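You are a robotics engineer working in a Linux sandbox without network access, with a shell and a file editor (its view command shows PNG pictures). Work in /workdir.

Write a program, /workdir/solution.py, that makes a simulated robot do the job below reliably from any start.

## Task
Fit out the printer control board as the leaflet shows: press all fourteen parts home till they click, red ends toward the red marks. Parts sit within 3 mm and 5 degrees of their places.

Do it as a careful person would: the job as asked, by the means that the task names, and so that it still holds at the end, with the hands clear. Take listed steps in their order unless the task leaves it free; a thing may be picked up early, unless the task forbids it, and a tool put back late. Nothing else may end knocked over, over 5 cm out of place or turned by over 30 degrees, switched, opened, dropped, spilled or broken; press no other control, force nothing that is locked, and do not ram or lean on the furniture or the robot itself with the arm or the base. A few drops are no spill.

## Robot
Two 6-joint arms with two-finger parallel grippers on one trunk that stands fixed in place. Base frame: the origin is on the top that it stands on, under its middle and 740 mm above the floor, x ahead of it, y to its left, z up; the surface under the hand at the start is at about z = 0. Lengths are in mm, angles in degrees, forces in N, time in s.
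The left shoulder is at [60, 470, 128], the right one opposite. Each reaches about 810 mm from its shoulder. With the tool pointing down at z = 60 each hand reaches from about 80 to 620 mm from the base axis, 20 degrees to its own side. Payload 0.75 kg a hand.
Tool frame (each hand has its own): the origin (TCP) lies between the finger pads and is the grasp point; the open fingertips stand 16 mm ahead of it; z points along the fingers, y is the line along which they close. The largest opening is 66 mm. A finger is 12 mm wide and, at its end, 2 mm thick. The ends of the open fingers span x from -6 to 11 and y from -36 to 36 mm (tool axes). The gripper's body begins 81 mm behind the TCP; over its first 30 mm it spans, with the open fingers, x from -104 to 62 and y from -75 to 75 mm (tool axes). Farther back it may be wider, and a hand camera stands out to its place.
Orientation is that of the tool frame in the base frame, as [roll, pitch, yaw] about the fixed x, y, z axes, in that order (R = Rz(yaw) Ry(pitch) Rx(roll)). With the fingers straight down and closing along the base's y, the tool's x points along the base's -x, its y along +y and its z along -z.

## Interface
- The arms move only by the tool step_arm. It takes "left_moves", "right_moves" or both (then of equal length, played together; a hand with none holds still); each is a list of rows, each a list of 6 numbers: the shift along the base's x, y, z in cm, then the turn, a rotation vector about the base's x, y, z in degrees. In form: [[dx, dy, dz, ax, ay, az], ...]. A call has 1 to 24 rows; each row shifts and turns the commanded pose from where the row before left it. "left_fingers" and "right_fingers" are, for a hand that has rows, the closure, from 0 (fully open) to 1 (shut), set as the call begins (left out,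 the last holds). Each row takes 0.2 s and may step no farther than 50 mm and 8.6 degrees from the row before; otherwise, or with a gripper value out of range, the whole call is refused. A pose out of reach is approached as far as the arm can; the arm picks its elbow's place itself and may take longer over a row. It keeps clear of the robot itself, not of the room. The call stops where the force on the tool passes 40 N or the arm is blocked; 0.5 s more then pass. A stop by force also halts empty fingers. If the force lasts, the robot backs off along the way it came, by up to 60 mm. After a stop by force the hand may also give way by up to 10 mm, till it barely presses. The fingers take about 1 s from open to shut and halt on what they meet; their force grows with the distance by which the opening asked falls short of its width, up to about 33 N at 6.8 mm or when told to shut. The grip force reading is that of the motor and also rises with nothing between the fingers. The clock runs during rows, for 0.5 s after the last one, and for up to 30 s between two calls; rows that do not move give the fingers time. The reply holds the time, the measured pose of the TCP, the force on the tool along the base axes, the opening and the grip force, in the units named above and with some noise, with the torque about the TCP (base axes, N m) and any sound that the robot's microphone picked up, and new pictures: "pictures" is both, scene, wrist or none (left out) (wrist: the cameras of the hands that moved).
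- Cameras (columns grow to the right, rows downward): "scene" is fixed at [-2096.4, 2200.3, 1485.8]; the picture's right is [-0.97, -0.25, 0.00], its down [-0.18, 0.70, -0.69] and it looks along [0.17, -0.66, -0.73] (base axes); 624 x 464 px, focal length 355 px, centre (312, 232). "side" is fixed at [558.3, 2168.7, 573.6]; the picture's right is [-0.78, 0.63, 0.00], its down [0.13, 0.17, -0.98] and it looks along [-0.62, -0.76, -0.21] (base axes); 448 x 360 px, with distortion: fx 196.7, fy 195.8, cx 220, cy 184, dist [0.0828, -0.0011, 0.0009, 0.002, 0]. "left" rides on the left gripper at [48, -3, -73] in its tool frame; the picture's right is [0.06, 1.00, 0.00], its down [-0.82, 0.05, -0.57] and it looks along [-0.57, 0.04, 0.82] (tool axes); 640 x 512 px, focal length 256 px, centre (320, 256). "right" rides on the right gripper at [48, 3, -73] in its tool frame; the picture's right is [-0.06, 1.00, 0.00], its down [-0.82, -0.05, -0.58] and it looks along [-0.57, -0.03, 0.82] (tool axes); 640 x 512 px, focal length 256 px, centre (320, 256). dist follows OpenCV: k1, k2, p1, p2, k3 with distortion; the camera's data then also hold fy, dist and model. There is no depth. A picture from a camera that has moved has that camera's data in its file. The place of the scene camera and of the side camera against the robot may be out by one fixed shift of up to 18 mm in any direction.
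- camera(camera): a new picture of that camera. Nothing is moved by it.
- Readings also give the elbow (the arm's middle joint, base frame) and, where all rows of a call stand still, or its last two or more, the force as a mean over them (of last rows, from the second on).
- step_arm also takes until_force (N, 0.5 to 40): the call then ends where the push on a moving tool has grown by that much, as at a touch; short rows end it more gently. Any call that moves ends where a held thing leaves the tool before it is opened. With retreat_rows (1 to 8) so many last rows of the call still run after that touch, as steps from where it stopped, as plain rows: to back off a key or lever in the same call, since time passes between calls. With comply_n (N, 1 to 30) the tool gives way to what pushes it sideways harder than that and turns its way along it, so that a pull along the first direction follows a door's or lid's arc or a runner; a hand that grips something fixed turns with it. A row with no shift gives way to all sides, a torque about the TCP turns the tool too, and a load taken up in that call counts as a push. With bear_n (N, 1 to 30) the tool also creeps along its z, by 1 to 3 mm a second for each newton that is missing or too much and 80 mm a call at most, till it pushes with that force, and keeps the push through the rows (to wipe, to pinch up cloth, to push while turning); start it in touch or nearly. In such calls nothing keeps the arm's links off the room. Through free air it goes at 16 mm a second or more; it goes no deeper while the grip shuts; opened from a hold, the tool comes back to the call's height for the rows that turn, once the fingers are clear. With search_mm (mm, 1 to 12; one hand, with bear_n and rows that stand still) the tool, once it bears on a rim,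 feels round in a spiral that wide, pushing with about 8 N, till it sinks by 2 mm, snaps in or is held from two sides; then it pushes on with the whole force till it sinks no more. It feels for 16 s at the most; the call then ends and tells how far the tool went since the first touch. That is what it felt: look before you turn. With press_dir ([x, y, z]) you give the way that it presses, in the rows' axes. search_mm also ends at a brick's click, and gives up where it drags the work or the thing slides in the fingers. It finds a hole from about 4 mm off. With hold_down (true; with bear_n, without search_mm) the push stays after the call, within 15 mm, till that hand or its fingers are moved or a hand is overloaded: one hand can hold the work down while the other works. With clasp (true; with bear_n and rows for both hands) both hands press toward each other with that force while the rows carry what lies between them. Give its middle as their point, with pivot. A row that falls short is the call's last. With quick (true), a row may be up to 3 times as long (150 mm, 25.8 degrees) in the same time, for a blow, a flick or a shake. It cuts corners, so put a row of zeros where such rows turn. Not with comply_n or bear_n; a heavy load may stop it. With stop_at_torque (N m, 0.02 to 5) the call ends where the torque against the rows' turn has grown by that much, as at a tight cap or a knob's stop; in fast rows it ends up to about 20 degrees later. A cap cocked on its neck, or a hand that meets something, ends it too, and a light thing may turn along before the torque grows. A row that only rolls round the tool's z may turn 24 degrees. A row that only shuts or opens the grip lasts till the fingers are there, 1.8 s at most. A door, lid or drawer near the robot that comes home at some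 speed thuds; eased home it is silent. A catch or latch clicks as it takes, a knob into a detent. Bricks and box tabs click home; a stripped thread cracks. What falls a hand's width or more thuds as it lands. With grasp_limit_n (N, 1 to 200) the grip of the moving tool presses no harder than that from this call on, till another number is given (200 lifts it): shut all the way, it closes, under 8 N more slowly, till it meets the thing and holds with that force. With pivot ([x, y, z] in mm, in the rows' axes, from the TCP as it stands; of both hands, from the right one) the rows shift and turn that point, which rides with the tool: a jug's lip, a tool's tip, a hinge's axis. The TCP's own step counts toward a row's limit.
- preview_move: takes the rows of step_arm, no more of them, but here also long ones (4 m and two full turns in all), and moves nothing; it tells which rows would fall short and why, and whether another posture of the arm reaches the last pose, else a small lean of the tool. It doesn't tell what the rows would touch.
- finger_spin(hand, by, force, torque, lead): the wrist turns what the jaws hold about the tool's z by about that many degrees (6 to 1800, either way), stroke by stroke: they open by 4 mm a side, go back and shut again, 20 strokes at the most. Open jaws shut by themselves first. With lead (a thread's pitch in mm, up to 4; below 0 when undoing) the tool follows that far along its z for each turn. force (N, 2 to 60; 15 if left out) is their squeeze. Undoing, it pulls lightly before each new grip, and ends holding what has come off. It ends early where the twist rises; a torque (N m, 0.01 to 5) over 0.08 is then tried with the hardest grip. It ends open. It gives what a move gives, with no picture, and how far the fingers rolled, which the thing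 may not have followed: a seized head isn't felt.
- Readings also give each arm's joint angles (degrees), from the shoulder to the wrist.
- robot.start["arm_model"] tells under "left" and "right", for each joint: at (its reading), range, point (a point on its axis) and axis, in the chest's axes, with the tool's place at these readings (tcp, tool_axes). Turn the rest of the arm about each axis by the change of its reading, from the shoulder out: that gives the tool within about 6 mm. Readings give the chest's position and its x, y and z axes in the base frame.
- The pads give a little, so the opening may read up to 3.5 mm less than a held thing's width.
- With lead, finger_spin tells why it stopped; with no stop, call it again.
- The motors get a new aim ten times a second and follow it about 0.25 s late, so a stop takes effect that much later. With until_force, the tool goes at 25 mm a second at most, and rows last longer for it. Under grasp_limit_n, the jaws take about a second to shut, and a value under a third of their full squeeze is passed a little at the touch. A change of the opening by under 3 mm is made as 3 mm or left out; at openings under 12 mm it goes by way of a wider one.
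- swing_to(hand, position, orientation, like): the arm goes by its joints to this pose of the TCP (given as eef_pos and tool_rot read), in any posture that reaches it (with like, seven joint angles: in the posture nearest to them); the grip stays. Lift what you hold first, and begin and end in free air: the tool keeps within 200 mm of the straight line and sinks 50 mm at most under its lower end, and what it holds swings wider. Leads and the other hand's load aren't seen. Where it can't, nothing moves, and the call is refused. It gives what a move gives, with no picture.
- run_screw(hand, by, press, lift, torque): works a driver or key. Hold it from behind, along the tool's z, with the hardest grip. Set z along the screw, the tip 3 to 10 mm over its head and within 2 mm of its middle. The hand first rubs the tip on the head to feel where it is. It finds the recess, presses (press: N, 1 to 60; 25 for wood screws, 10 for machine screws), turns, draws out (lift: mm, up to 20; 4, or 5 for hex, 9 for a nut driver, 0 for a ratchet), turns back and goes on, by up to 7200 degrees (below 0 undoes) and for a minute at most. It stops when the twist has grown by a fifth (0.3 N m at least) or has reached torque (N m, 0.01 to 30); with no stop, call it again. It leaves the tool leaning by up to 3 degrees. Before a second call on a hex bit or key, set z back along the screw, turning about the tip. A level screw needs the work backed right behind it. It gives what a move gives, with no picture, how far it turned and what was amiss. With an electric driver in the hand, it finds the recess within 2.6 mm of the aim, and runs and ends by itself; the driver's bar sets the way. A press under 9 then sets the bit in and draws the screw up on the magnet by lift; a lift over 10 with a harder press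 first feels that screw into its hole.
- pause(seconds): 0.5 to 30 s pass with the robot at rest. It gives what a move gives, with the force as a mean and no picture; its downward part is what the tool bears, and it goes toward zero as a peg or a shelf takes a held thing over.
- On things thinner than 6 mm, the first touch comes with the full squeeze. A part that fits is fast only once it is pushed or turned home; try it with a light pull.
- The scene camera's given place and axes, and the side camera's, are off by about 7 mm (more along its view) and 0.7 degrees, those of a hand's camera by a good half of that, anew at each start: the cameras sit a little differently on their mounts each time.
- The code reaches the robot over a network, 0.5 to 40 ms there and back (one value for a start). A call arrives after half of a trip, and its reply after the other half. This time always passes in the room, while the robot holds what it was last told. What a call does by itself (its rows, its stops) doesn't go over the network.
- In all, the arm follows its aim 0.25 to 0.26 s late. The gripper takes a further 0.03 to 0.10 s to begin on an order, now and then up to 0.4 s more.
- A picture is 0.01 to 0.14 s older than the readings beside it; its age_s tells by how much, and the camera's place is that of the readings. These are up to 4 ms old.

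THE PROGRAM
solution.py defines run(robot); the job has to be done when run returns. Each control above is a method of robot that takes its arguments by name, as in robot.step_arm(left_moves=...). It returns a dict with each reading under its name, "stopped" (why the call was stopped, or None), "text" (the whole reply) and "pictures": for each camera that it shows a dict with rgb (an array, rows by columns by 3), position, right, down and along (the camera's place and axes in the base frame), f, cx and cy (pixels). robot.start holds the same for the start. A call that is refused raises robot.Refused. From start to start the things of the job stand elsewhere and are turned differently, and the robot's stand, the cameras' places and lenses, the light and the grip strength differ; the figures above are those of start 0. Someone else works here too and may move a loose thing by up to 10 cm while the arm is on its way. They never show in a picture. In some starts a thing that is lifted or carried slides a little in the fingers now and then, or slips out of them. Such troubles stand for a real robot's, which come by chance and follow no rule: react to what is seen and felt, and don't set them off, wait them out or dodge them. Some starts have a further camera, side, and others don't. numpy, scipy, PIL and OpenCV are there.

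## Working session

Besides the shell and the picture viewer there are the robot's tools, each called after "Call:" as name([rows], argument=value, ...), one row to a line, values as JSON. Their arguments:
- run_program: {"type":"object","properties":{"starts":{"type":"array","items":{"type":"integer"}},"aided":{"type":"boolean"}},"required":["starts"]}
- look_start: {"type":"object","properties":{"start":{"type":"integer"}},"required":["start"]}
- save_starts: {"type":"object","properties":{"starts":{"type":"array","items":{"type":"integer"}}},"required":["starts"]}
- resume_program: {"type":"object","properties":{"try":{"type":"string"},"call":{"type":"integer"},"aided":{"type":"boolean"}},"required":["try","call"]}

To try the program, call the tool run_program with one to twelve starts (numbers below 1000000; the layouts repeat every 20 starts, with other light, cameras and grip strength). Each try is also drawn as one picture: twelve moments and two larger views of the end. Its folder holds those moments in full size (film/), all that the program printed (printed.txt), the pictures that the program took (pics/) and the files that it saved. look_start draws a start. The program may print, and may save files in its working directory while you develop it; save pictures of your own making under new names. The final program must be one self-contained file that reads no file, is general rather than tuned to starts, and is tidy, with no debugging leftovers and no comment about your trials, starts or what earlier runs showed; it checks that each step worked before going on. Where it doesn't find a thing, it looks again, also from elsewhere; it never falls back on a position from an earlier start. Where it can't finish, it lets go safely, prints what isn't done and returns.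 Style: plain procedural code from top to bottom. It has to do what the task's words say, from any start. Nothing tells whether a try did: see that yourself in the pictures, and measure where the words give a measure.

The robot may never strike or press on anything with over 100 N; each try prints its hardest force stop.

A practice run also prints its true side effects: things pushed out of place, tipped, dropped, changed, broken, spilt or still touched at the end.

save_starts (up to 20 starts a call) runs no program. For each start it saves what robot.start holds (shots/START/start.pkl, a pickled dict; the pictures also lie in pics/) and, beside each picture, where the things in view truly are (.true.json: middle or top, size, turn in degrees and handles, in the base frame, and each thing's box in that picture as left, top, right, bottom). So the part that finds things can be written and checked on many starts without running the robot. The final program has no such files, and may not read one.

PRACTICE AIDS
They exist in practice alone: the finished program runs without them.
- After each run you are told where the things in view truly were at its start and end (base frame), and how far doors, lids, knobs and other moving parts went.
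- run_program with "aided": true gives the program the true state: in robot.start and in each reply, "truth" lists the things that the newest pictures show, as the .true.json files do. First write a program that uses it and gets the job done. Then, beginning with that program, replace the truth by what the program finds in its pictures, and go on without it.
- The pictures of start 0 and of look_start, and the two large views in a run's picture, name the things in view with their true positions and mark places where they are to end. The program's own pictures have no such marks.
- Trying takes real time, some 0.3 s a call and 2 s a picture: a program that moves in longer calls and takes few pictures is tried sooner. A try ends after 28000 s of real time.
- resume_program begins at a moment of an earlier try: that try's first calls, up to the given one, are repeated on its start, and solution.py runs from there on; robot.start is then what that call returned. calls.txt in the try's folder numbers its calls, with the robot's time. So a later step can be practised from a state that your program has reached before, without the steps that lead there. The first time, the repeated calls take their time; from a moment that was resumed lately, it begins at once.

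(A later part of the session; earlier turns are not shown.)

```bash
cd /workdir; cat src/f_space.py src/g_calib.py
```

```text
# Keeping clear of things.

TIP = np.array([3.3, 0, 16])


def lattice(low, high, step):
    """Points on the faces of a box."""
    axes = [np.linspace(a, b, int((b - a) / step) + 2) for a, b in zip(low, high)]
    points = np.stack(np.meshgrid(*axes), -1).reshape(-1, 3)
    return points[((points == low) | (points == high)).any(1)]


BODY = np.vstack([lattice((-28, -75, -100), (16, 75, -70), 16), lattice((-105, -22, -128), (-60, 22, -78), 16),
                  lattice((38, -7, -92), (62, 7, -68), 13), lattice((-35, -35, -235), (35, 35, -110), 36)])
FINGER = np.array([(x, y, 16 - d) for d in (0, 3, 6, 10, 14, 19, 25, 32, 40, 50, 60)
                   for x in np.linspace(-1.6 - 0.38 * d, 8.3 + 0.194 * d + 7 * (d > 55), 4) for y in (0.105 * d, min(1.5 + 0.44 * d, 24))])


def finger_points(gap):
    return np.vstack([(FINGER + (0, gap / 2, 0)) * (1, s, 1) for s in (-1, 1)])


def bounds(solids, T):
    """The boxes round some solids, each as the inverse of its middle's pose and its half sizes."""
    return [(inv(T @ frame((s[0].min(0) + s[0].max(0)) / 2)), np.ptp(s[0], axis=0) / 2) for s in solids]


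def part_bounds(kind, T):
    size = np.array(KINDS[kind]['size'])
    return [(inv(T @ frame((0, 0, size[2] / 2))), size / 2)]


def obstacles(job, but=None):
    """Boxes round the board, the parts and the mast."""
    boxes = bounds([s for s in BOARD if np.ptp(s[0][:, 2]) > 1], job['board'])
    boxes += bounds([box(0, 0, 100, 100, 0, 80, BLACK), box(-40, 0, 130, 50, 80, 400, BLACK)], np.eye(4))
    for kind, T in job['seated'].values():
        boxes += part_bounds(kind, job['board'] @ T)
    for part in job['loose']:
        if part is not but:
            boxes += part_bounds(part['kind'], part['pose'])
    return np.array([b[0] for b in boxes]), np.array([b[1] for b in boxes])


def floor_of(job):
    return job['board'][2, 3] - BOARD_HEIGHT


def distances(boxes, points):
    """How far each point is from the nearest box."""
    poses, halves = boxes
    low, high = points.min(0), points.max(0)
    centres = -np.einsum('bji,bj->bi', poses[:, :3, :3], poses[:, :3, 3])
    near = norm(centres - np.clip(centres, low, high), axis=1) < norm(halves, axis=1) + 30
    if not near.any():
        return np.full(len(points), 30.0)
    beyond = abs(points @ poses[near, :3, :3].transpose(0, 2, 1) + poses[near, None, :3, 3]) - halves[near, None]
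    return np.minimum((norm(np.maximum(beyond, 0), axis=2) + np.minimum(beyond.max(2), 0)).min(0), 30)


def from_leaflet(job, points):
    """How far each point is in front of the plane that the leaflet leans in."""
    x, y, z = apply(inv(job['board']), points).T
    return 0.81 * (job['leaflet'] - x) + 0.59 * (z + BOARD_HEIGHT)


def room(job, boxes, T, gap):
    """The least room round the fingers, and round the rest of the hand."""
    tips, body = apply(T, finger_points(gap)), apply(T, BODY)
    body_room = min(distances(boxes, body).min(), from_leaflet(job, body).min(), body[:, 2].min() - floor_of(job) - 3)
    low = body[body[:, 2] < floor_of(job) + 40]
    if len(low):
        body_room = min(body_room, np.maximum(on_map(job['free'], low), low[:, 2] - floor_of(job) - 25).min())
    return distances(boxes, tips).min(), body_room


def strain(q):
    """Grows as a joint nears the end of its range; over 1 the pose is not to be used."""
    return max((50 - q[2]) / 22, (q[1] - 55) / 11, (q[4] - 105) / 15, (25 - q[4]) / 15, (abs(q[5]) - 150) / 16, (abs(q[3]) - 120) / 40,
               (q[2] - 150) / 15, (abs(q[0]) - 100) / 20, 0)


def drawn_in(arm, T):
    """The pose, shifted toward the shoulder as far as the arm's reach asks."""
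    wrist = T[:3, 3] - HAND * T[:3, 2] - [60, 470 * SIDE[arm['hand']], 128]
    over = 1 - np.sqrt(max(590 ** 2 - wrist[2] ** 2, 1)) / norm(wrist[:2])
    return frame((*(-max(over, 0) * wrist[:2]), 0)) @ T


def travel(job, arm, T, picture=False, **options):
    """Takes the hand up, across and down to a pose, above everything on the table."""
    boxes, now = obstacles(job), true_pose(arm)
    outline = np.vstack([finger_points(66), BODY])
    best = None
    for height in (85, 115, 150, 200):
        a, b = (drawn_in(arm, raised(P, max(0, floor_of(job) + height - apply(P, outline)[:, 2].min()))) for P in (now, T))
        across = arc(arm, readings_for(arm, a), readings_for(arm, b))
        points = np.vstack([apply(true_pose(arm, q), outline[::3]) for q in across])
        margin = min(distances(boxes, points[points[:, 0] < 120]).min() if points[:, 0].min() < 120 else 30,
                     from_leaflet(job, points).min(), points[:, 2].min() - floor_of(job) - 55)
        if best is None or margin > best[0] + 2:
            best = margin, line(arm, now, a, 14) + across + line(arm, b, T, 14)
        if margin > 20:
            break
    return drive(arm, best[1], picture, 3 if picture else 1, **options)


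def downward(place, yaw, tilt=0, roll=0):
    """A tool pose with its fingers down and its fingertips at a place."""
    return frame(place, (0, 0, yaw)) @ frame(turn=(0, 180 + tilt, 0)) @ frame(turn=(roll, 0, 0)) @ frame(-TIP)


def park(job, arm):
    home = downward((215, 400 * SIDE[arm['hand']], 220), 0)
    if norm(true_pose(arm)[:3, 3] - home[:3, 3]) > 60:
        travel(job, arm, home)


def take_turn(job, arm):
    """Gets the other arm out of this one's way."""
    job['active'] = arm
    for other in arm['both']:
        if other is not arm:
            park(job, other)


# A map of the table, in cells.

CELL, MAP_CORNER, MAP_SHAPE = 2.0, np.array([-100.0, -600.0]), (400, 600)
MAP_PLACES = np.moveaxis(np.indices(MAP_SHAPE), 0, -1) * CELL + MAP_CORNER


def on_map(table, points):
    cells = np.clip(np.round((points[..., :2] - MAP_CORNER) / CELL), 0, np.array(MAP_SHAPE) - 1).astype(int)
    return table[cells[..., 0], cells[..., 1]]


# Pictures, and measuring the arms against the board.

def take_shot(arm):
    """The picture in the last reply."""
    picture = arm['reply']['pictures'][arm['hand']]
    rgb, f, cx, cy = picture['rgb'], picture['f'], picture['cx'], picture['cy']
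    if picture.get('dist') is not None:
        lenses = [np.array([[f, 0, cx - 0.5], [0, fy, cy - 0.5], [0, 0, 1.0]]) for fy in (picture.get('fy', f), f)]
        rgb = cv2.undistort(rgb, lenses[0], np.array(picture['dist'], float), None, lenses[1])
    return place_shot(arm, dict(rgb=rgb.astype('f'), lens=np.array([f, cx, cy], float), q=arm['q'], gap=arm['gap']))


def look(arm):
    play(arm, [[0.0] * 6], picture=True)
    return take_shot(arm)


def place_shot(arm, shot):
    """Sets where the camera was and what the fingers hide."""
    shot['pose'] = true_pose(arm, shot['q']) @ arm['mount']
    shot['up'] = shot['pose'][2, :3]
    shot['hidden'] = grow(cover_of(shot, [(fingers(shot['gap']) + knuckles(shot['gap']), inv(arm['mount']))]), 3)
    return shot


def measure_mount(arm, shots):
    """Finds the camera's place on the hand from the fingers' outline in these pictures."""
    T = inv(arm['mount'])
    dark = [cv2.resize(np.clip(1 - np.ptp(s['rgb'], axis=2) / 14, -1, 1).clip(max=np.clip((100 - s['rgb'].max(2)) / 25, -1, 1)),
                       None, fx=0.5, fy=0.5, interpolation=cv2.INTER_AREA) for s in shots]
    found = []
    for along in range(-24, 25, 3):
        guess = frame((0, 0, along)) @ T
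        match = 0
        for shot, darkness in zip(shots, dark):
            height, width = shot['hidden'].shape
            drawn = (render([(fingers(shot['gap']), guess)], shot['lens'], (0, 0, width, height), 0.5, shot['up'])[1] > 0).astype('f')
            outline = drawn - cv2.GaussianBlur(drawn, (0, 0), 5)
            match = match + cv2.matchTemplate(np.pad(darkness, 14, 'edge'), outline, cv2.TM_CCORR) / norm(outline)
        _, score, _, at = cv2.minMaxLoc(match)
        found.append((score, frame((*(2 * (np.array(at) - 14) / shots[0]['lens'][0] * apply(guess, (0, 0, -5))[2]), 0)) @ guess))
    T = max(found, key=lambda f: f[0])[1]
    for reaches in ((12, 8, 5), (4, 3, 2), (2, 2)):
        total, weighted = np.diag(np.full(6, 0.01)), np.zeros(6)
        for shot in shots:
            bare = dict(shot, hidden=grow(cover_of(shot, [(knuckles(shot['gap']), T)]), 4))
            fitted, score, information = fit_pose(bare, fingers(shot['gap']), T, [3, 3, 3, 2, 2, 2], reaches, own_colours=True)
            total, weighted = total + information * score, weighted + information * score @ twist(inv(T) @ fitted)
        x = np.linalg.solve(total, weighted)
        T = T @ frame(x[:3], x[3:])
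    arm['mount'] = inv(T)


def turn_columns(T, places, axes):
    """How a pose moves, in its own frame, for a degree about each of these axes."""
    return np.c_[np.radians(np.cross(axes, T[:3, 3] - places)) @ T[:3, :3], axes @ T[:3, :3]].T


def calibrate(job):
    """Fits the joints' zeros, their sag, the tools' offsets and the board's place to all sights of the board."""
    spread = np.r_[[300, 300, 1.5, 0.1, 0.1, 30], [3, 1.5, 1.5, 3, 3, 3, 0.01, 0.05, 0.15, 0.2, 0.2, 0.01, 1, 1, 1.5, 0.5, 0.5, 0.5] * 2]
    for _ in range(4):
        board = job['board']
        H = np.diag(spread ** -2)
        b = H @ np.concatenate([[0, 0, BOARD_HEIGHT - board[2, 3], *-twist(board)[3:5], 0]]
                               + [np.r_[-arm['zero'], SAG - arm['sag'], -twist(arm['tool'])] for arm in job['arms']])
        for index, q, seen, weight in job['sights']:
            arm = job['arms'][index]
            load, tool = weights(arm['hand'], q), true_pose(arm, q)
            places, axes, _ = linkage(arm['hand'], q + arm['zero'] + arm['sag'] * load)
            miss = twist(inv(board) @ tool @ arm['mount'] @ seen)
            joints = turn_columns(board, places, axes)
            J = np.zeros((6, len(spread)))
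            J[:, :6] = np.eye(6)
            J[:, 6 + 18 * index:24 + 18 * index] = -np.c_[joints, joints * load, np.vstack([board[:3, :3].T @ tool[:3, :3], np.zeros((3, 3))]),
                                                         turn_columns(board, tool[:3, 3], tool[:3, :3].T)]
            weight = weight / (1 + miss @ weight @ miss / 30) ** (0.5 * (len(job['sights']) > 4))
            H, b = H + J.T @ weight @ J, b + J.T @ weight @ miss
        x = np.linalg.solve(H, b)
        job['board'] = board @ frame(x[:3], x[3:6])
        for arm, y in zip(job['arms'], x[6:].reshape(2, 18)):
            arm.update(zero=arm['zero'] + y[:6], sag=arm['sag'] + y[6:12], tool=arm['tool'] @ frame(y[12:15], y[15:]))


def board_solids(job):
    return BOARD + [solid for kind, T in job['seated'].values() for solid in moved(KINDS[kind]['solids'], T)]


def sight_board(job, arm, shot, guesses, reaches, spread):
    """Fits the board in a picture and keeps the sight for calibration. Gives its pose in the camera, or None."""
    best = None, 0, None
    for guess in guesses:
        best = max(best, fit_pose(shot, board_solids(job), guess, spread, reaches), key=lambda fit: fit[1])
        if best[1] > 0.6:
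            break
    if best[1] < 0.42:
        return None
    noise = inv(best[2] + np.diag(np.array(spread) ** -2.0) / 100) + np.diag([0.5, 0.5, 0.5, 0.15, 0.15, 0.1]) ** 2
    job['sights'].append((int(arm is job['arms'][1]), shot['q'], best[0], inv(noise)))
    return best[0]


def search_board(job, arm, shot, places):
    seen = sight_board(job, arm, shot, search_pose(shot, BOARD, GROUND, places), (8, 5, 3, 2), [30, 30, 30, 8, 8, 8])
    if seen is not None:
        if len(job['sights']) == 1:
            found = twist(shot['pose'] @ seen)
            job['board'] = frame((*found[:2], BOARD_HEIGHT), (0, 0, found[5]))
        calibrate(job)
    return seen is not None


def around(T):
    return [T @ frame((x, y, 0)) for x, y in ((0, 0), (30, 0), (-30, 0), (0, 30), (0, -30))]


def viewing(arm, target, distance, yaw, tilt, roll=0, slant=20):
    """The tool pose from which the camera has a place at this distance, so many degrees off the fingers' direction."""
    T = downward((0, 0, 0), yaw, tilt, roll)
    ray = np.array([-np.sin(np.radians(slant)), 0, np.cos(np.radians(slant))])
    return frame(target - apply(T, arm['mount'][:3, 3] + distance * ray)) @ T


def usable_view(job, arm, boxes, T, height):
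    return (strain(backward(arm['hand'], T) - arm['zero']) < 0.8 and apply(T, finger_points(66))[:, 2].min() > floor_of(job) + height
            and min(room(job, boxes, T, 66)) > 20)


def find_board(job, arm):
    """Looks over the table till the board is seen."""
    side = SIDE[arm['hand']]
    for x, y, yaw in ((340, 110, 0), (280, 160, 0), (300, 260, 0), (220, 60, 0)):
        travel(job, arm, drawn_in(arm, downward((x, y * side, 190), yaw)), picture=True)
        shot = take_shot(arm)
        places = [frame((a, b, BOARD_HEIGHT)) for a in (250, 310, 370) for b in range(-240, 241, 60)]
        if job['sights']:
            places = around(job['board'])
        if search_board(job, arm, shot, places):
            return True
    return False


def measure_arm(job, arm):
    """Finds the camera's mount and the board, then views the board from postures that differ widely."""
    shots = arm['shots']
    for closure, x in ((0.6, 290), (0.0, 330)):
        travel(job, arm, drawn_in(arm, downward((x, 130 * SIDE[arm['hand']], 200), 0, -8)), picture=True, **{arm['hand'] + '_fingers': closure})
        shots.append(take_shot(arm))
    measure_mount(arm, shots)
    if not find_board(job, arm):
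        return False
    boxes, views, used = obstacles(job), [], [arm['q']]
    for distance in (190, 230, 280, 340, 400):
        views += [T for yaw in range(0, 360, 30) for tilt in (-30, -10, 10) for roll in (-20, 0, 20)
                  for T in [viewing(arm, job['board'][:3, 3], distance, yaw, tilt, roll)] if usable_view(job, arm, boxes, T, 90)]
        if len(views) > 25:
            break
    for _ in range(min(6, len(views))):
        T = views.pop(int(np.argmax([min(norm((backward(arm['hand'], T) - q) * (2, 2, 1, 1, 1, 0.4)) for q in used) for T in views])))
        travel(job, arm, T, picture=True)
        used.append(arm['q'])
        shot = take_shot(arm)
        shots.append(shot)
        search_board(job, arm, shot, around(job['board']))
    before = arm['mount']
    measure_mount(arm, shots)
    arm['tool'] = arm['tool'] @ before @ inv(arm['mount'])
    calibrate(job)
    return True
```

```bash
cd /workdir; cat src/h_survey.py src/i_plan.py
```

```text
# Surveying the table.

SPOTS = np.array([(x, y, 8) for x in range(30, 571, 15) for y in range(-450, 421, 15)], float)


def measure_leaflet(job):
    """Finds the leaflet's foot, where the table's shade gives way to white paper."""
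    ahead, across = np.meshgrid(np.arange(145.0, 215), np.arange(-110, 111, 4.0), indexing='ij')
    places = apply(job['board'], np.stack([ahead, across, np.full(ahead.shape, -BOARD_HEIGHT)], -1))
    feet = []
    for arm in job['arms']:
        for shot in arm['shots']:
            shot = place_shot(arm, shot)
            shown = [in_sight(shot, column) == 1 for column in places.transpose(1, 0, 2)]
            if sum(shown) > 12:
                profile = np.median(sample(shot['rgb'], project(shot['lens'], apply(inv(shot['pose']), places[:, shown])) - 0.5).min(2), axis=1)
                feet.append(ahead[np.argmax(profile[4:] - profile[:-4]), 0] - 4)
    if len(feet) > 2:
        job['leaflet'] = np.median(feet)


def spots_in_view(arm, camera):
    """Which spots of the table a camera pose shows well."""
    uv = project(arm['lens'], apply(inv(camera), SPOTS))
    u, v = np.clip(uv, 0, np.array(arm['clear'].shape[::-1]) - 1).astype(int).T
    return arm['clear'][v, u] & (norm(SPOTS - camera[:3, 3], axis=1) < min(350, 1.35 * camera[2, 3]))


def survey_views(job, arm):
    shot = [shot for shot in arm['shots'] if shot['gap'] > 60][-1]
    arm.update(lens=shot['lens'], clear=~grow(np.pad(shot['hidden'], 1, constant_values=True), 16)[1:-1, 1:-1])
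    boxes = obstacles(job)
    views = [viewing(arm, np.array([x, y, 0]), 250, yaw, tilt, slant=7) for x in range(70, 561, 70) for y in range(-385, 386, 70)
             for yaw, tilt in ((0, 0), (0, -15), (90, 0), (-90, 0), (180, 12), (-50 * SIDE[arm['hand']], -15))]
    return [(T, spots_in_view(arm, T @ arm['mount'])) for T in views if usable_view(job, arm, boxes, T, 90)]


def on_the_table(job, places):
    """Whether a loose part can be at these places."""
    x, y, _ = np.moveaxis(apply(inv(job['board']), places), -1, 0)
    return ((abs(x) > 62) | (abs(y) > 106)) & (x < job['leaflet'] + 35) & (norm(places[..., :2], axis=-1) > 50) & (places[..., 0] > 0)


def look_from(job, arm, T):
    """Takes a picture of the table with open fingers, and notes where the table is plain."""
    take_turn(job, arm)
    travel(job, arm, T, picture=True, **{arm['hand'] + '_fingers': 0.0})
    shot = take_shot(arm)
    C = inv(shot['pose'])
    tone = cv2.GaussianBlur(np.log(shot['rgb'] + 25), (0, 0), 1.5)
    busy = norm(np.dstack([cv2.Sobel(tone, -1, 1, 0), cv2.Sobel(tone, -1, 0, 1)]), axis=2) / 8 > 0.05
    places = np.dstack([MAP_PLACES, np.full(MAP_SHAPE, floor_of(job))])
    u, v = np.moveaxis(np.clip(project(shot['lens'], apply(C, places)), 0, np.array(busy.shape[::-1]) - 1).astype(int), -1, 0)
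    shown = arm['clear'][v, u] & (norm(places - shot['pose'][:3, 3], axis=2) < 1.5 * shot['pose'][2, 3])
    job['plain'][shown] = ~grow(busy, 1)[v, u][shown]
    job['free'] = cv2.distanceTransform(job['plain'].astype('u1'), cv2.DIST_L2, 3) * CELL
    return weigh_colours(shot, floor_of(job) + 1, [(board_solids(job), C @ job['board'])])


def note_part(job, part):
    """Lists a loose part, unless a better sight of that place is listed."""
    part['trust'] = part['rating'] + 2 * np.log(part['pixels'])
    rivals = [other for other in job['loose'] if same_place(other, part)]
    if all(other['trust'] < part['trust'] for other in rivals):
        job['loose'] = [other for other in job['loose'] if not any(other is rival for rival in rivals)] + [part]


def kinds_to_find(job):
    return [kind for index, (kind, _, _) in enumerate(SOCKETS) if index not in job['seated']]


def survey(job, enough, least):
    """Looks at what has been seen least, till enough parts are listed or a view would show less than so many new spots."""
    while not enough():
        worth = 0.15 ** job['looked'] * on_the_table(job, SPOTS)
        gain, arm, T = max(((worth[seen].sum() * (1 if arm is job['active'] else 0.7), arm, T) for arm in job['arms'] for T, seen in arm['views']),
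                           key=lambda view: view[0])
        if gain < least:
            return
        shot = look_from(job, arm, T)
        job['looked'] += spots_in_view(arm, T @ arm['mount'])
        found = find_parts(shot, sorted(set(kinds_to_find(job))), floor_of(job) + 1,
                           lambda place: on_the_table(job, place) and norm(place - shot['pose'][:3, 3]) < 380)
        for part in without_doubles([part for part in found if part['rating'] > 5.5]):
            if part['rating'] > 6.3:
                note_part(job, part)


def listed(job, kind, trust):
    return [part for part in job['loose'] if part['kind'] == kind and part['trust'] > trust]


def forget(job, part):
    job['loose'] = [other for other in job['loose'] if other is not part]


def close_views(job, arm, place):
    """Two views of a place from different sides."""
    boxes, views = obstacles(job), []
    offset = job['chance'].uniform(0, 30)
    for distance in (150, 175, 205, 240):
        for yaw in np.arange(0, 360, 30) + offset:
            for tilt, roll in ((-10, 0), (0, 0), (12, 0), (28, 0), (0, 18), (0, -18), (-22, 0), (-12, 18), (-12, -18), (40, 0)):
                T = viewing(arm, place, distance, yaw, tilt, roll, 16)
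                if usable_view(job, arm, boxes, T, 55):
                    ray = (T @ arm['mount'])[:3, 3] - place
                    views.append((T, ray / norm(ray), backward(arm['hand'], T), distance))
        if len(views) > 20:
            break
    pairs = [(6 * min(norm(a[1] - b[1]), 0.65) + 5 * (min(a[1][2], 0.88) + min(b[1][2], 0.88)) - (a[3] + b[3]) / 80
              - (abs(a[2] - b[2]).max() + 0.3 * abs(a[2] - arm['q']).max()) / 100 + job['chance'].uniform(0, 0.3), a[0], b[0]) for a in views for b in views]
    return max(pairs, key=lambda pair: pair[0])[1:] if pairs else ()


def examine(job, arm, part):
    """Looks closely at a listed part from two sides and lists what is there. Gives the part anew, or None."""
    kind, place = part['kind'], middle(part['kind'], part['pose'])
    shots = [look_from(job, arm, T) for T in close_views(job, arm, place)]
    forget(job, part)
    guesses = [guess for shot in shots for guess in find_parts(shot, sorted(set(kinds_to_find(job))), floor_of(job) + 1,
                                                               lambda at: norm(at[:2] - place[:2]) < 50) if guess['rating'] > 4]
    guesses = [guess for guess in guesses if guess['weight'] > max(other['weight'] for other in guesses if same_place(other, guess)) - 0.6]
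    found = []
    for guess in guesses + [part]:
        views = [view for view in (judge(shot, guess['kind'], guess['pose']) for shot in shots) if view]
        if not views:
            continue
        ratings = [view['rating'] for view in views] + [2]
        lowest = apply(guess['pose'], corners_of(KINDS[guess['kind']]['solids']))[:, 2].min()
        level = raised(guess['pose'], floor_of(job) + 1 - lowest)
        T = blend([(level, on_table(guess['kind'], level, (9, 9, 1.5), (1.5, 1.5, 20)))] + [(view['pose'], view['doubt']) for view in views])
        found.append(dict(kind=guess['kind'], pose=T, rating=0.7 * max(ratings) + 0.3 * sorted(ratings)[-2], pixels=views[0]['pixels'],
                          weight=np.mean([view['weight'] for view in views]) - 0.5 * (len(views) < 2)))
    found = without_doubles([other for other in found if other['rating'] > 6])
    nearest = min([other for other in found if other['kind'] == kind], default=None, key=lambda other: norm(middle(kind, other['pose']) - place))
    if nearest:
        job['loose'] = [other for other in job['loose'] if not same_place(other, nearest)]
        note_part(job, nearest)
    for other in found:
        if other is not nearest:
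            note_part(job, other)
    return nearest


# Choosing grips.

def socket_poses(index):
    """A part's poses in the board's frame when it is home in this socket."""
    kind, mouth, turn = SOCKETS[index]
    turns = {'display': [0], 'processor': [0], 'driver': [0], 'knob': range(0, 360, 30)}.get(kind, [0, 180])
    return [frame(mouth, (0, 0, turn + more)) @ frame((0, 0, -KINDS[kind]['depth'])) for more in turns]


def lowest(kind, T):
    return apply(T, corners_of(KINDS[kind]['solids']))[:, 2].min()


def grasps_of(kind, T):
    """Ways to hold a part that rests in this pose: the tool's pose on the part, the width there, and a cost."""
    size, up = KINDS[kind]['size'], T[2, :3]
    thin = abs(up) @ size < 8
    grips = [(downward(point, 90 * (axis == 0) + turn), width, 0.4 * rank) for rank, (axis, width, point) in enumerate(KINDS[kind]['grips'])
             for turn in (range(0, 360, 15) if kind == 'knob' else (0, 180))]
    if up[2] < 0.5:
        grips += [(frame((0, 0, size[2] / 2), np.roll((0, 90 * way, 0), 2 * (abs(up[1]) > 0.5))) @ downward((0, 0, 0), turn), size[2], 3)
                  for way in (-1, 1) for turn in (0, 90, 180, 270)]
    grasps = []
    for G, width, cost in grips:
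        if abs(up @ G[:3, 1]) > 0.3 or (cost == 3 and abs(G[2, 1]) < 0.5):
            continue
        level = np.degrees(np.arctan2(up @ G[:3, 0], -up @ G[:3, 2]))
        for lean in (0, 8, -8, 16, -16, 24, -24, 32, -32) + (-44, -47, -50, -53) * int(up[2] < 0.5):
            for roll in (0, 6, -6) if abs(lean) < 20 else (0,):
                hand = T @ G @ frame(TIP, (0, lean - level, 0)) @ frame(turn=(roll, 0, 0)) @ frame(-TIP)
                height = apply(hand, finger_points(width))[:, 2].min() - lowest(kind, T)
                hand = raised(hand, -height if thin else max(2 - height, 0))
                grasps.append(dict(grip=inv(T) @ hand, square=G, width=width, roll=roll, thin=thin,
                                   cost=cost + (min(abs(lean), 36) / 25) ** 2 + abs(roll) / 3))
    return grasps


def effort(job, arm, boxes, T, gaps):
    """What it costs to have the hand in this pose, with the best of these openings; None where it cannot be."""
    q = readings_for(arm, T)
    stretch = max(strain(q), strain(readings_for(arm, raised(T, 30))))
    if stretch > 1:
        return None
    for gap in gaps:
        tips, body = room(job, boxes, T, gap)
        if body < 4:
            return None
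        if tips > 2.5:
            break
    if tips < -1.5:
        return None
    return 2.5 * stretch ** 2 + max(2.5 - tips, 0) * 0.8 + max(14 - body, 0) * 0.2 + (gaps[0] - gap) * 0.1 + (q[5] / 200) ** 2, gap


def pick_options(job, boxes, kind, T, grasps):
    """The grasps with which an arm can take a part from this pose."""
    options = []
    for grasp in grasps:
        for arm in [grasp['arm']] if 'arm' in grasp else job['arms']:
            found = effort(job, arm, boxes, T @ grasp['grip'], [min(grasp['width'] + more, 66) for more in (15, 10, 6)])
            if found:
                options.append(dict(grasp, arm=arm, gap=found[1], cost=grasp['cost'] + found[0]))
    return options


def socket_options(job, boxes, index, grasps):
    """The grasps with which an arm can press a part home."""
    options = []
    for grasp in grasps:
        if grasp['roll'] or grasp['grip'][2, 2] > -0.65:
            continue
        for arm in [grasp['arm']] if 'arm' in grasp else job['arms']:
            for home in socket_poses(index)[:2] if SOCKETS[index][0] != 'knob' else socket_poses(index)[::2]:
                found = effort(job, arm, boxes, job['board'] @ home @ grasp['grip'], [grasp['width'] + 5])
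                if found:
                    options.append(dict(grasp, arm=arm, home=home, cost=grasp['cost'] + found[0]))
    return sorted(options, key=lambda option: option['cost'])


def free_spots(job, boxes):
    """Plain places near the board to set a part down on, with room round them; the best first."""
    x, y, _ = apply(inv(job['board']), SPOTS).T
    spots = SPOTS[(x < job['leaflet'] - 50) & (abs(y) < 235) & (on_map(job['free'], SPOTS) > 20)] * (1, 1, 0) + (0, 0, floor_of(job) + 1)
    spots = spots[distances(boxes, spots + (0, 0, 8)) > 29] if len(spots) else spots
    merit = np.minimum(on_map(job['free'], spots), 40) - norm(spots[:, :2] - (170, 0), axis=1) / 6
    chosen = []
    for spot in spots[np.argsort(-merit)]:
        if all(norm(spot - other) > 28 for other in chosen):
            chosen.append(spot)
    return chosen[:16]


def set_down_at(kind, T, spot, yaw):
    """The pose of a part that rests as it does now, level, at another place and turned by so much."""
    up = np.eye(3)[np.argmax(abs(T[2, :3]))]
    up *= np.sign(up @ T[2, :3])
    level = frame(turn=Rotation.align_vectors([(0, 0, 1)], [T[:3, :3] @ up])[0].as_rotvec(degrees=True))
    T = frame(turn=(0, 0, yaw)) @ level @ T
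    return frame((*(spot - middle(kind, T))[:2], spot[2] - lowest(kind, T))) @ T


def plan(job, part, index):
    """The next move for a part: a grasp, and its home or else a better place on the table to take it from."""
    kind, boxes = part['kind'], obstacles(job, part)
    grasps = grasps_of(kind, part['pose'])
    picks = sorted(pick_options(job, boxes, kind, part['pose'], grasps), key=lambda option: option['cost'])
    best = next(iter(socket_options(job, boxes, index, picks)), None)
    if not picks or (best and best['cost'] < picks[0]['cost'] + 4.5):
        return best
    presses = socket_options(job, boxes, index, grasps)[:6]
    for spot in free_spots(job, boxes):
        for yaw in range(0, 360, 20):
            T = set_down_at(kind, part['pose'], spot, yaw)
            onward = min([option['cost'] for option in pick_options(job, boxes, kind, T, presses)], default=30)
            for option in picks[:24]:
                if best and option['cost'] + onward + 3 > best['cost']:
                    break
                found = effort(job, option['arm'], boxes, T @ option['grip'], [option['width'] + 8])
                if found and onward < 30 and (not best or option['cost'] + found[0] + onward + 3 < best['cost']):
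                    best = dict(option, place=T, cost=option['cost'] + found[0] + onward + 3)
    return best
```

```bash
cd /workdir; cat src/j_hand.py src/y_run.py dev/z_log.py dev/lib.py
```

```text
# Taking, setting down and pressing home.

REST = [[0.0] * 6]


def opening(arm, gap):
    return {arm['hand'] + '_fingers': float(np.clip(1 - gap / 66, 0, 1))}


def shift_by(arm, T, step=4, **options):
    return drive(arm, line(arm, true_pose(arm), T, step), **options)


def in_fingers(held, shift, turn):
    """Spread of a held part's pose, which can slide and turn between the pads."""
    return loosely(held['pose'], apply(inv(held['pose']), TIP), (shift, 0.15, shift), (0.8, turn, 0.8))


def still_held(arm, held):
    return arm['gap'] > min(held['width'] - 5, 8)


def watch_held(job, arm, held, shot):
    """Follows the held part's pose in the hand. Tells whether it is seen there."""
    kind, tool, C = held['kind'], true_pose(arm), inv(shot['pose'])
    bare = dict(shot, hidden=grow(cover_of(shot, [(knuckles(arm['gap']), inv(arm['mount']))]), 3))
    scenery = [(fingers(arm['gap'] + 0.8), inv(arm['mount']))]
    fits = [fit_part(bare, kind, tool @ held['pose'], scenery, in_fingers(held, 1.5, 3), (5, 3, 2))]
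    if fits[0][1] < 0.75 * held.get('edges', 0.6):
        for x, z, turn in [(x, z, 0) for x in (-3, 0, 3) for z in (-3, 0, 3)] + [(0, 0, turn) for turn in (-30, -20, -10, 10, 20, 30)]:
            guess = frame(TIP + (x, 0, z), (0, turn, 0)) @ frame(-TIP) @ held['pose']
            fits.append(fit_part(bare, kind, tool @ guess, scenery, in_fingers(held, 4, 8), (8, 5, 3, 2)))
    T, edges, doubt = max(fits, key=lambda fit: fit[1])
    seen = inv(tool) @ T
    held['debug'] = (edges, twist(inv(frame(TIP)) @ seen @ inv(held['pose']) @ frame(TIP)), len(fits))
    if edges < 0.25:
        return False
    change = twist(inv(held['pose']) @ seen)
    kept = in_fingers(held, 0.6, 1.2)
    slid = change @ inv(kept + doubt) @ change > 14
    held.update(pose=blend([(held['pose'], in_fingers(held, 4, 10) if slid else kept), (seen, doubt)]), edges=edges, slid=slid)
    return True


def pick(job, part, option, sure):
    """Takes a part up. Gives what is held, or None."""
    arm, kind, T = option['arm'], part['kind'], part['pose']
    take_turn(job, arm)
    top = apply(T, corners_of(KINDS[kind]['solids']))[:, 2].max()
    above = top + 9 - apply(T @ option['grip'], finger_points(option['gap']))[:, 2].min()
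    if not travel(job, arm, raised(T @ option['grip'], above), picture=True, **opening(arm, option['gap'])):
        return None
    shot = take_shot(arm)
    view = judge(weigh_colours(shot, floor_of(job), [(board_solids(job), inv(shot['pose']) @ job['board'])]), kind, T)
    option['debug'] = view and (view['rating'], twist(view['pose'] @ inv(T))[3:], middle(kind, view['pose']) - middle(kind, T))
    if view and view['rating'] > 4.5:
        T = blend([(T, on_table(kind, T, (1, 1, 0.6), (1, 1, 2))), (view['pose'], view['doubt'])])
    elif not sure:
        return None
    goal = T @ option['grip']
    settle(arm, raised(goal, above), (1.2, 4), 3)
    shift_by(arm, raised(goal, 1))
    settle(arm, goal, (0.9, 1.0), 4)
    if option['thin']:
        shift_by(arm, raised(goal, -1.5))
    play(arm, REST * 2, picture=True, **opening(arm, 0))
    pose, G = inv(true_pose(arm)) @ T, option['square']
    at = apply(pose @ G, TIP)
    square = Rotation.align_vectors([(0, 1, 0)], [(pose @ G)[:3, 1]])[0].as_rotvec(degrees=True)
    held = dict(kind=kind, width=option['width'], pose=frame(at * (1, 0, 1), square) @ frame(-at) @ pose)
    if -4 < arm['gap'] - option['width'] < 2 and (watch_held(job, arm, held, take_shot(arm)) or sure):
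        forget(job, part)
        return held
    let_go(arm, option['gap'])
    return None


def let_go(arm, gap):
    play(arm, REST * 2, **opening(arm, gap))
    shift_by(arm, raised(true_pose(arm), 28), 6)


def set_down(job, arm, held, place):
    """Sets the held part down on the table in this pose and lists it there."""
    travel(job, arm, raised(place @ inv(held['pose']), 20), picture=True)
    if not still_held(arm, held):
        return False
    watch_held(job, arm, held, take_shot(arm))
    goal = place @ inv(held['pose'])
    shift_by(arm, raised(goal, 3))
    settle(arm, raised(goal, 3), (2, 1.5), 2)
    shift_by(arm, raised(goal, -2), 1.5)
    let_go(arm, held['width'] + 9)
    job['loose'].append(dict(kind=held['kind'], pose=place, trust=20))
    return True


def board_from_here(job, arm, held, shot):
    """The board's pose as this picture shows it."""
    C = inv(shot['pose'])
    others = [(KINDS[held['kind']]['solids'], inv(arm['mount']) @ held['pose'])] if held else []
    seen, edges, _ = fit_pose(shot, board_solids(job), C @ job['board'], [1.5, 1.5, 1.5, 0.4, 0.4, 0.4], (6, 4, 3, 2), others)
    job['debug'] = edges, twist(inv(job['board']) @ shot['pose'] @ seen)
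    return shot['pose'] @ seen if edges > 0.25 else job['board']


def bear_down(arm, **options):
    """Presses straight down and eases off. Tells whether a click was heard."""
    reply = play(arm, REST * 2, bear_n=24, press_dir=[0, 0, -1], **options)
    return 'snap' in reply['text']


def press_home(job, arm, held, index, home):
    """Brings the held part over its socket and presses it in. Tells whether it went home."""
    depth = KINDS[held['kind']]['depth']
    travel(job, arm, raised(job['board'] @ home @ inv(held['pose']), depth + 9), picture=True)
    for attempt in range(3):
        if not still_held(arm, held):
            return False
        shot = take_shot(arm)
        watch_held(job, arm, held, shot)
        goal = board_from_here(job, arm, held, shot) @ home @ inv(held['pose'])
        pins = held['pose'][:3, 3]
        shift_by(arm, raised(goal, depth + 3), 2)
        settle(arm, raised(goal, depth + 3), (0.35, 1.5), 6, pins)
        held['trace'] = [twist(inv(goal @ held['pose']) @ true_pose(arm) @ held['pose'])]
        shift_by(arm, raised(goal, depth - 3), 1.5)
        held['trace'].append(twist(inv(goal @ held['pose']) @ true_pose(arm) @ held['pose']))
        clicked = bear_down(arm, search_mm=3)
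        held['trace'].append(twist(inv(goal @ held['pose']) @ true_pose(arm) @ held['pose']))
        report(job, arm, held, clicked)
        if clicked:
            let_go(arm, held['width'] + 6)
            job['seated'][index] = held['kind'], home
            return True
        shift_by(arm, raised(goal, depth + 9), 3, picture=True, rest=3)
    return False


def new_job(robot):
    arms = []
    for hand in SIDE:
        arm = dict(hand=hand, robot=robot, both=arms, zero=np.zeros(6), sag=SAG, tool=np.eye(4), shots=[], views=[])
        take_readings(arm, robot.start)
        picture = robot.start['pictures'][hand]
        camera = frame(picture['position'])
        camera[:3, :3] = Rotation.from_matrix(np.array([picture['right'], picture['down'], picture['along']]).T).as_matrix()
        arm.update(aim=arm['q'] + DROOP, mount=inv(arm['read']) @ camera)
        arms.append(arm)
    return dict(arms=arms, active=None, board=frame((330, 0, BOARD_HEIGHT)), sights=[], seated={}, loose=[], leaflet=155.0,
                looked=np.zeros(len(SPOTS)), plain=np.zeros(MAP_SHAPE, bool), free=np.zeros(MAP_SHAPE, 'f'), chance=np.random.default_rng(0))


def place_part(job, index):
    """Finds a part for a socket and brings it home, setting it down for a new grip where that is needed."""
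    kind = SOCKETS[index][0]
    for attempt in range(8):
        survey(job, lambda: listed(job, kind, 8), 15)
        survey(job, lambda: listed(job, kind, 0), 2)
        if not listed(job, kind, 0):
            return False
        part = max(listed(job, kind, 0), key=lambda part: part['trust'])
        place = middle(kind, part['pose'])
        option = plan(job, part, index)
        part = examine(job, option['arm'] if option else job['arms'][int(place[1] < 0)], part)
        if not part:
            job['looked'][norm(SPOTS - place, axis=1) < 120] = 0
            continue
        option = plan(job, part, index)
        held = option and pick(job, part, option, attempt > 2)
        if not held:
            continue
        if 'place' in option:
            set_down(job, option['arm'], held, option['place'])
        elif press_home(job, option['arm'], held, index, option['home']):
            return True
        elif still_held(option['arm'], held):
            set_down(job, option['arm'], held, part['pose'])
    return False


def run(robot):
    job = new_job(robot)
    for arm in job['arms']:
        take_turn(job, arm)
        measure_arm(job, arm)
    measure_leaflet(job)
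    for arm in job['arms']:
        arm['views'] = survey_views(job, arm)
    survey(job, lambda: False, 60)
    for index in range(len(SOCKETS)):
        place_part(job, index)
    for arm in job['arms']:
        park(job, arm)


import pickle, time, sys
np.set_printoptions(suppress=True, precision=1, linewidth=250)
LOG = dict(shots=[], moves=[], notes=[], plays=[]); COUNT = dict(pics=0, calls=0); SUM = []; OUT = open('trace.txt', 'w')
def say(*a): print(f"[{COUNT['calls']}/{len(LOG['shots']) - 1}]", *a, file=OUT, flush=True)
def wrap(name):
    def deco(fn):
        inner = globals()[name]; globals()[name] = lambda *a, **k: fn(inner, *a, **k)
    return deco
def state_of(job):
    return dict(board=job['board'], leaflet=job['leaflet'], seated=dict(job['seated']), loose=[dict(p) for p in job['loose']], arms=[{k: a[k] for k in ('hand', 'zero', 'sag', 'tool', 'mount')} for a in job['arms']])
def pp(p): return p and f"{p['kind']}{'' if p['pose'][2, 2] > .5 else ' L'} {middle(p['kind'], p['pose'])} t{p['trust']:.1f}"
JOB = []
@wrap('new_job')
def _(inner, robot):
    JOB.append(inner(robot)); step = robot.step_arm
    class R:
        Refused = robot.Refused; start = robot.start
        def step_arm(self, **k):
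            COUNT['calls'] += 1; r = step(**k)
            heard = [l for l in r['text'].split('\n') if 'heard' in l]
            LOG['plays'].append(dict(call=COUNT['calls'], args=k, reply={a: b for a, b in r.items() if a not in ('pictures', 'truth')}))
            if r['stopped'] or heard: say('   ', heard, (r['stopped'] or '')[:170])
            if r['stopped'] and 'bear_n' not in k: SUM.append('!' + r['stopped'][:14])
            return r
    for a in JOB[0]['arms']: a['robot'] = R()
    return JOB[0]
@wrap('take_shot')
def _(inner, arm):
    s = inner(arm); s['n'] = len(LOG['shots'])
    LOG['shots'].append(dict(n=s['n'], call=COUNT['calls'], hand=arm['hand'], q=s['q'], gap=s['gap'], lens=s['lens'], pose=s['pose'], t=arm['reply']['time'], truth=arm['reply'].get('truth'), state=state_of(JOB[0]), png=cv2.imencode('.png', arm['reply']['pictures'][arm['hand']]['rgb'])[1]))
    return s
@wrap('drive')
def _(inner, arm, path, *a, **k):
    q0, aim0, t0 = arm['q'], arm['aim'], arm['reply']['time']; r = inner(arm, path, *a, **k)
    LOG['moves'].append(dict(hand=arm['hand'], q0=q0, aim0=aim0, path=np.array(path), q=arm['q'], aim=arm['aim'], t0=t0, t=arm['reply']['time'], F=arm['force'], ok=r, call=COUNT['calls']))
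    return r
@wrap('examine')
def _(inner, job, arm, part):
    r = inner(job, arm, part); say('examine', arm['hand'], pp(part), '->', pp(r)); LOG['shots'][-1]['found'] = r and dict(r)
    if not r: SUM.append('gone')
    return r
@wrap('pick')
def _(inner, job, part, o, *a):
    say('pick', o['arm']['hand'], 'w', o['width'], 'gap', o['gap'], 'tilt', round(np.degrees(np.arccos(-(part['pose'] @ o['grip'])[2, 2]))), 'cost', round(o['cost'], 1), middle(part['kind'], o['place']) if 'place' in o else 'home')
    r = inner(job, part, o, *a); say(' picked', bool(r), round(o['arm']['gap'], 1), o.get('debug'))
    if not r: SUM.append('nopick')
    elif 'place' in o: SUM.append('stage')
    return r
@wrap('watch_held')
def _(inner, job, arm, held, shot):
    before = held['pose']; r = inner(job, arm, held, shot); d = held['debug']; LOG['shots'][-1]['held'] = dict(held, before=before)
    say('  held', f'{d[0]:.2f}', d[1], d[2], 'SLID' if held.get('slid') else '', 'tip', apply(inv(held['pose']), TIP), 'gap', arm['gap'])
    if held.get('slid'): SUM.append('slid')
    return r
@wrap('board_from_here')
def _(inner, job, *a):
    r = inner(job, *a); say('  board', f"{job['debug'][0]:.2f}", job['debug'][1]); LOG['shots'][-1]['board'] = r; return r
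def report(job, arm, held, clicked):
    say('  press', clicked, *held['trace'], arm['force'])
    if not clicked: SUM.append('noclick')
@wrap('place_part')
def _(inner, job, index, *a):
    say('====', index, SOCKETS[index][0]); SUM.append(f'|{index}'); r = inner(job, index, *a)
    if not r: SUM.append('FAIL')
    return r
@wrap('run')
def _(inner, robot):
    t0 = time.process_time()
    try: inner(robot)
    finally:
        LOG['final'] = state_of(JOB[0]); LOG['job'] = {k: v for k, v in JOB[0].items() if k not in ('arms', 'active')}; pickle.dump(LOG, open('log.pkl', 'wb'))
        print(' '.join(SUM)); print('cpu', round(time.process_time() - t0), 'pics', len(LOG['shots']), 'seated', len(JOB[0]['seated']))
import sys,glob,json,pickle,time
for f in sorted(glob.glob('/workdir/src/[a-y]_*.py')): exec(compile(open(f).read(),f,'exec'))
from v import mont,plot,load,pic,ortho
np.set_printoptions(suppress=True,precision=2,linewidth=190)
def camT(p):
    T=np.eye(4); T[:3,:3]=Rotation.from_matrix(np.array([p['right'],p['down'],p['along']]).T).as_matrix(); T[:3,3]=p['position']; return T
def overlay(shot,bodies,window=None,s=2,col=(0,255,255),gamma=.75):
    H,W=shot['rgb'].shape[:2]; u0,v0,u1,v1=window=window or (0,0,W,H)
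    near,face,ow,pa,sh=render(bodies,shot['lens'],window,s,shot['up'])
    im=255*(cv2.resize(shot['rgb'][v0:v1,u0:u1],face.shape[::-1],interpolation=cv2.INTER_CUBIC).clip(0,255)/255)**gamma
    e=np.zeros(face.shape,bool); c=(PAINTS[pa]*sh*(1+ow[:,None]*.2))[face]
    e[:,1:]|=abs(c[:,1:]-c[:,:-1]).sum(2)>20; e[1:]|=abs(c[1:]-c[:-1]).sum(2)>20
    im[e]=.4*im[e]+.6*np.array(col); return im.astype('u1')
def fit_to(im,n): return cv2.resize(im,None,fx=n/max(im.shape),fy=n/max(im.shape),interpolation=cv2.INTER_AREA)
def logged(L,n,final=True):
    s=L['shots'][n]; st=L['final'] if final else s['state']
    arm=dict([a for a in st['arms'] if a['hand']==s['hand']][0]); arm['q']=s['q']; arm['gap']=s['gap']
    return arm,place_shot(arm,dict(rgb=cv2.imdecode(s['png'],1).astype('f'),lens=s['lens'],q=s['q'],gap=s['gap'],n=n))
def runlog(name): return pickle.load(open(glob.glob(f'/workdir/runs/{name}*/log.pkl')[0],'rb'))
def offline_job(L):
    """A job rebuilt from a log, with a stub robot."""
    st=L['final']; arms=[dict(a,shots=[],views=[],q=np.array([0,20,70,0,90,0.])) for a in st['arms']]
    for a in arms: a['both']=arms
    return dict(arms=arms,active=None,board=st['board'],sights=[],seated={},loose=[],leaflet=155.,looked=np.zeros(len(SPOTS)),plain=np.zeros(MAP_SHAPE,bool),free=np.zeros(MAP_SHAPE,'f'),chance=np.random.default_rng(0))
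def show_held(L,n,size=260):
    arm,s=logged(L,n,False); h=L['shots'][n]['held']; b=(KINDS[h['kind']]['solids'],inv(arm['mount'])@h['pose'])
    return fit_to(overlay(s,[b],window_of(s,*b,22),4),size)
def show_part(L,n,part,size=260,margin=25):
    arm,s=logged(L,n,False); b=(KINDS[part['kind']]['solids'],inv(s['pose'])@part['pose'])
    return fit_to(overlay(s,[b],window_of(s,*b,margin),4),size)
```

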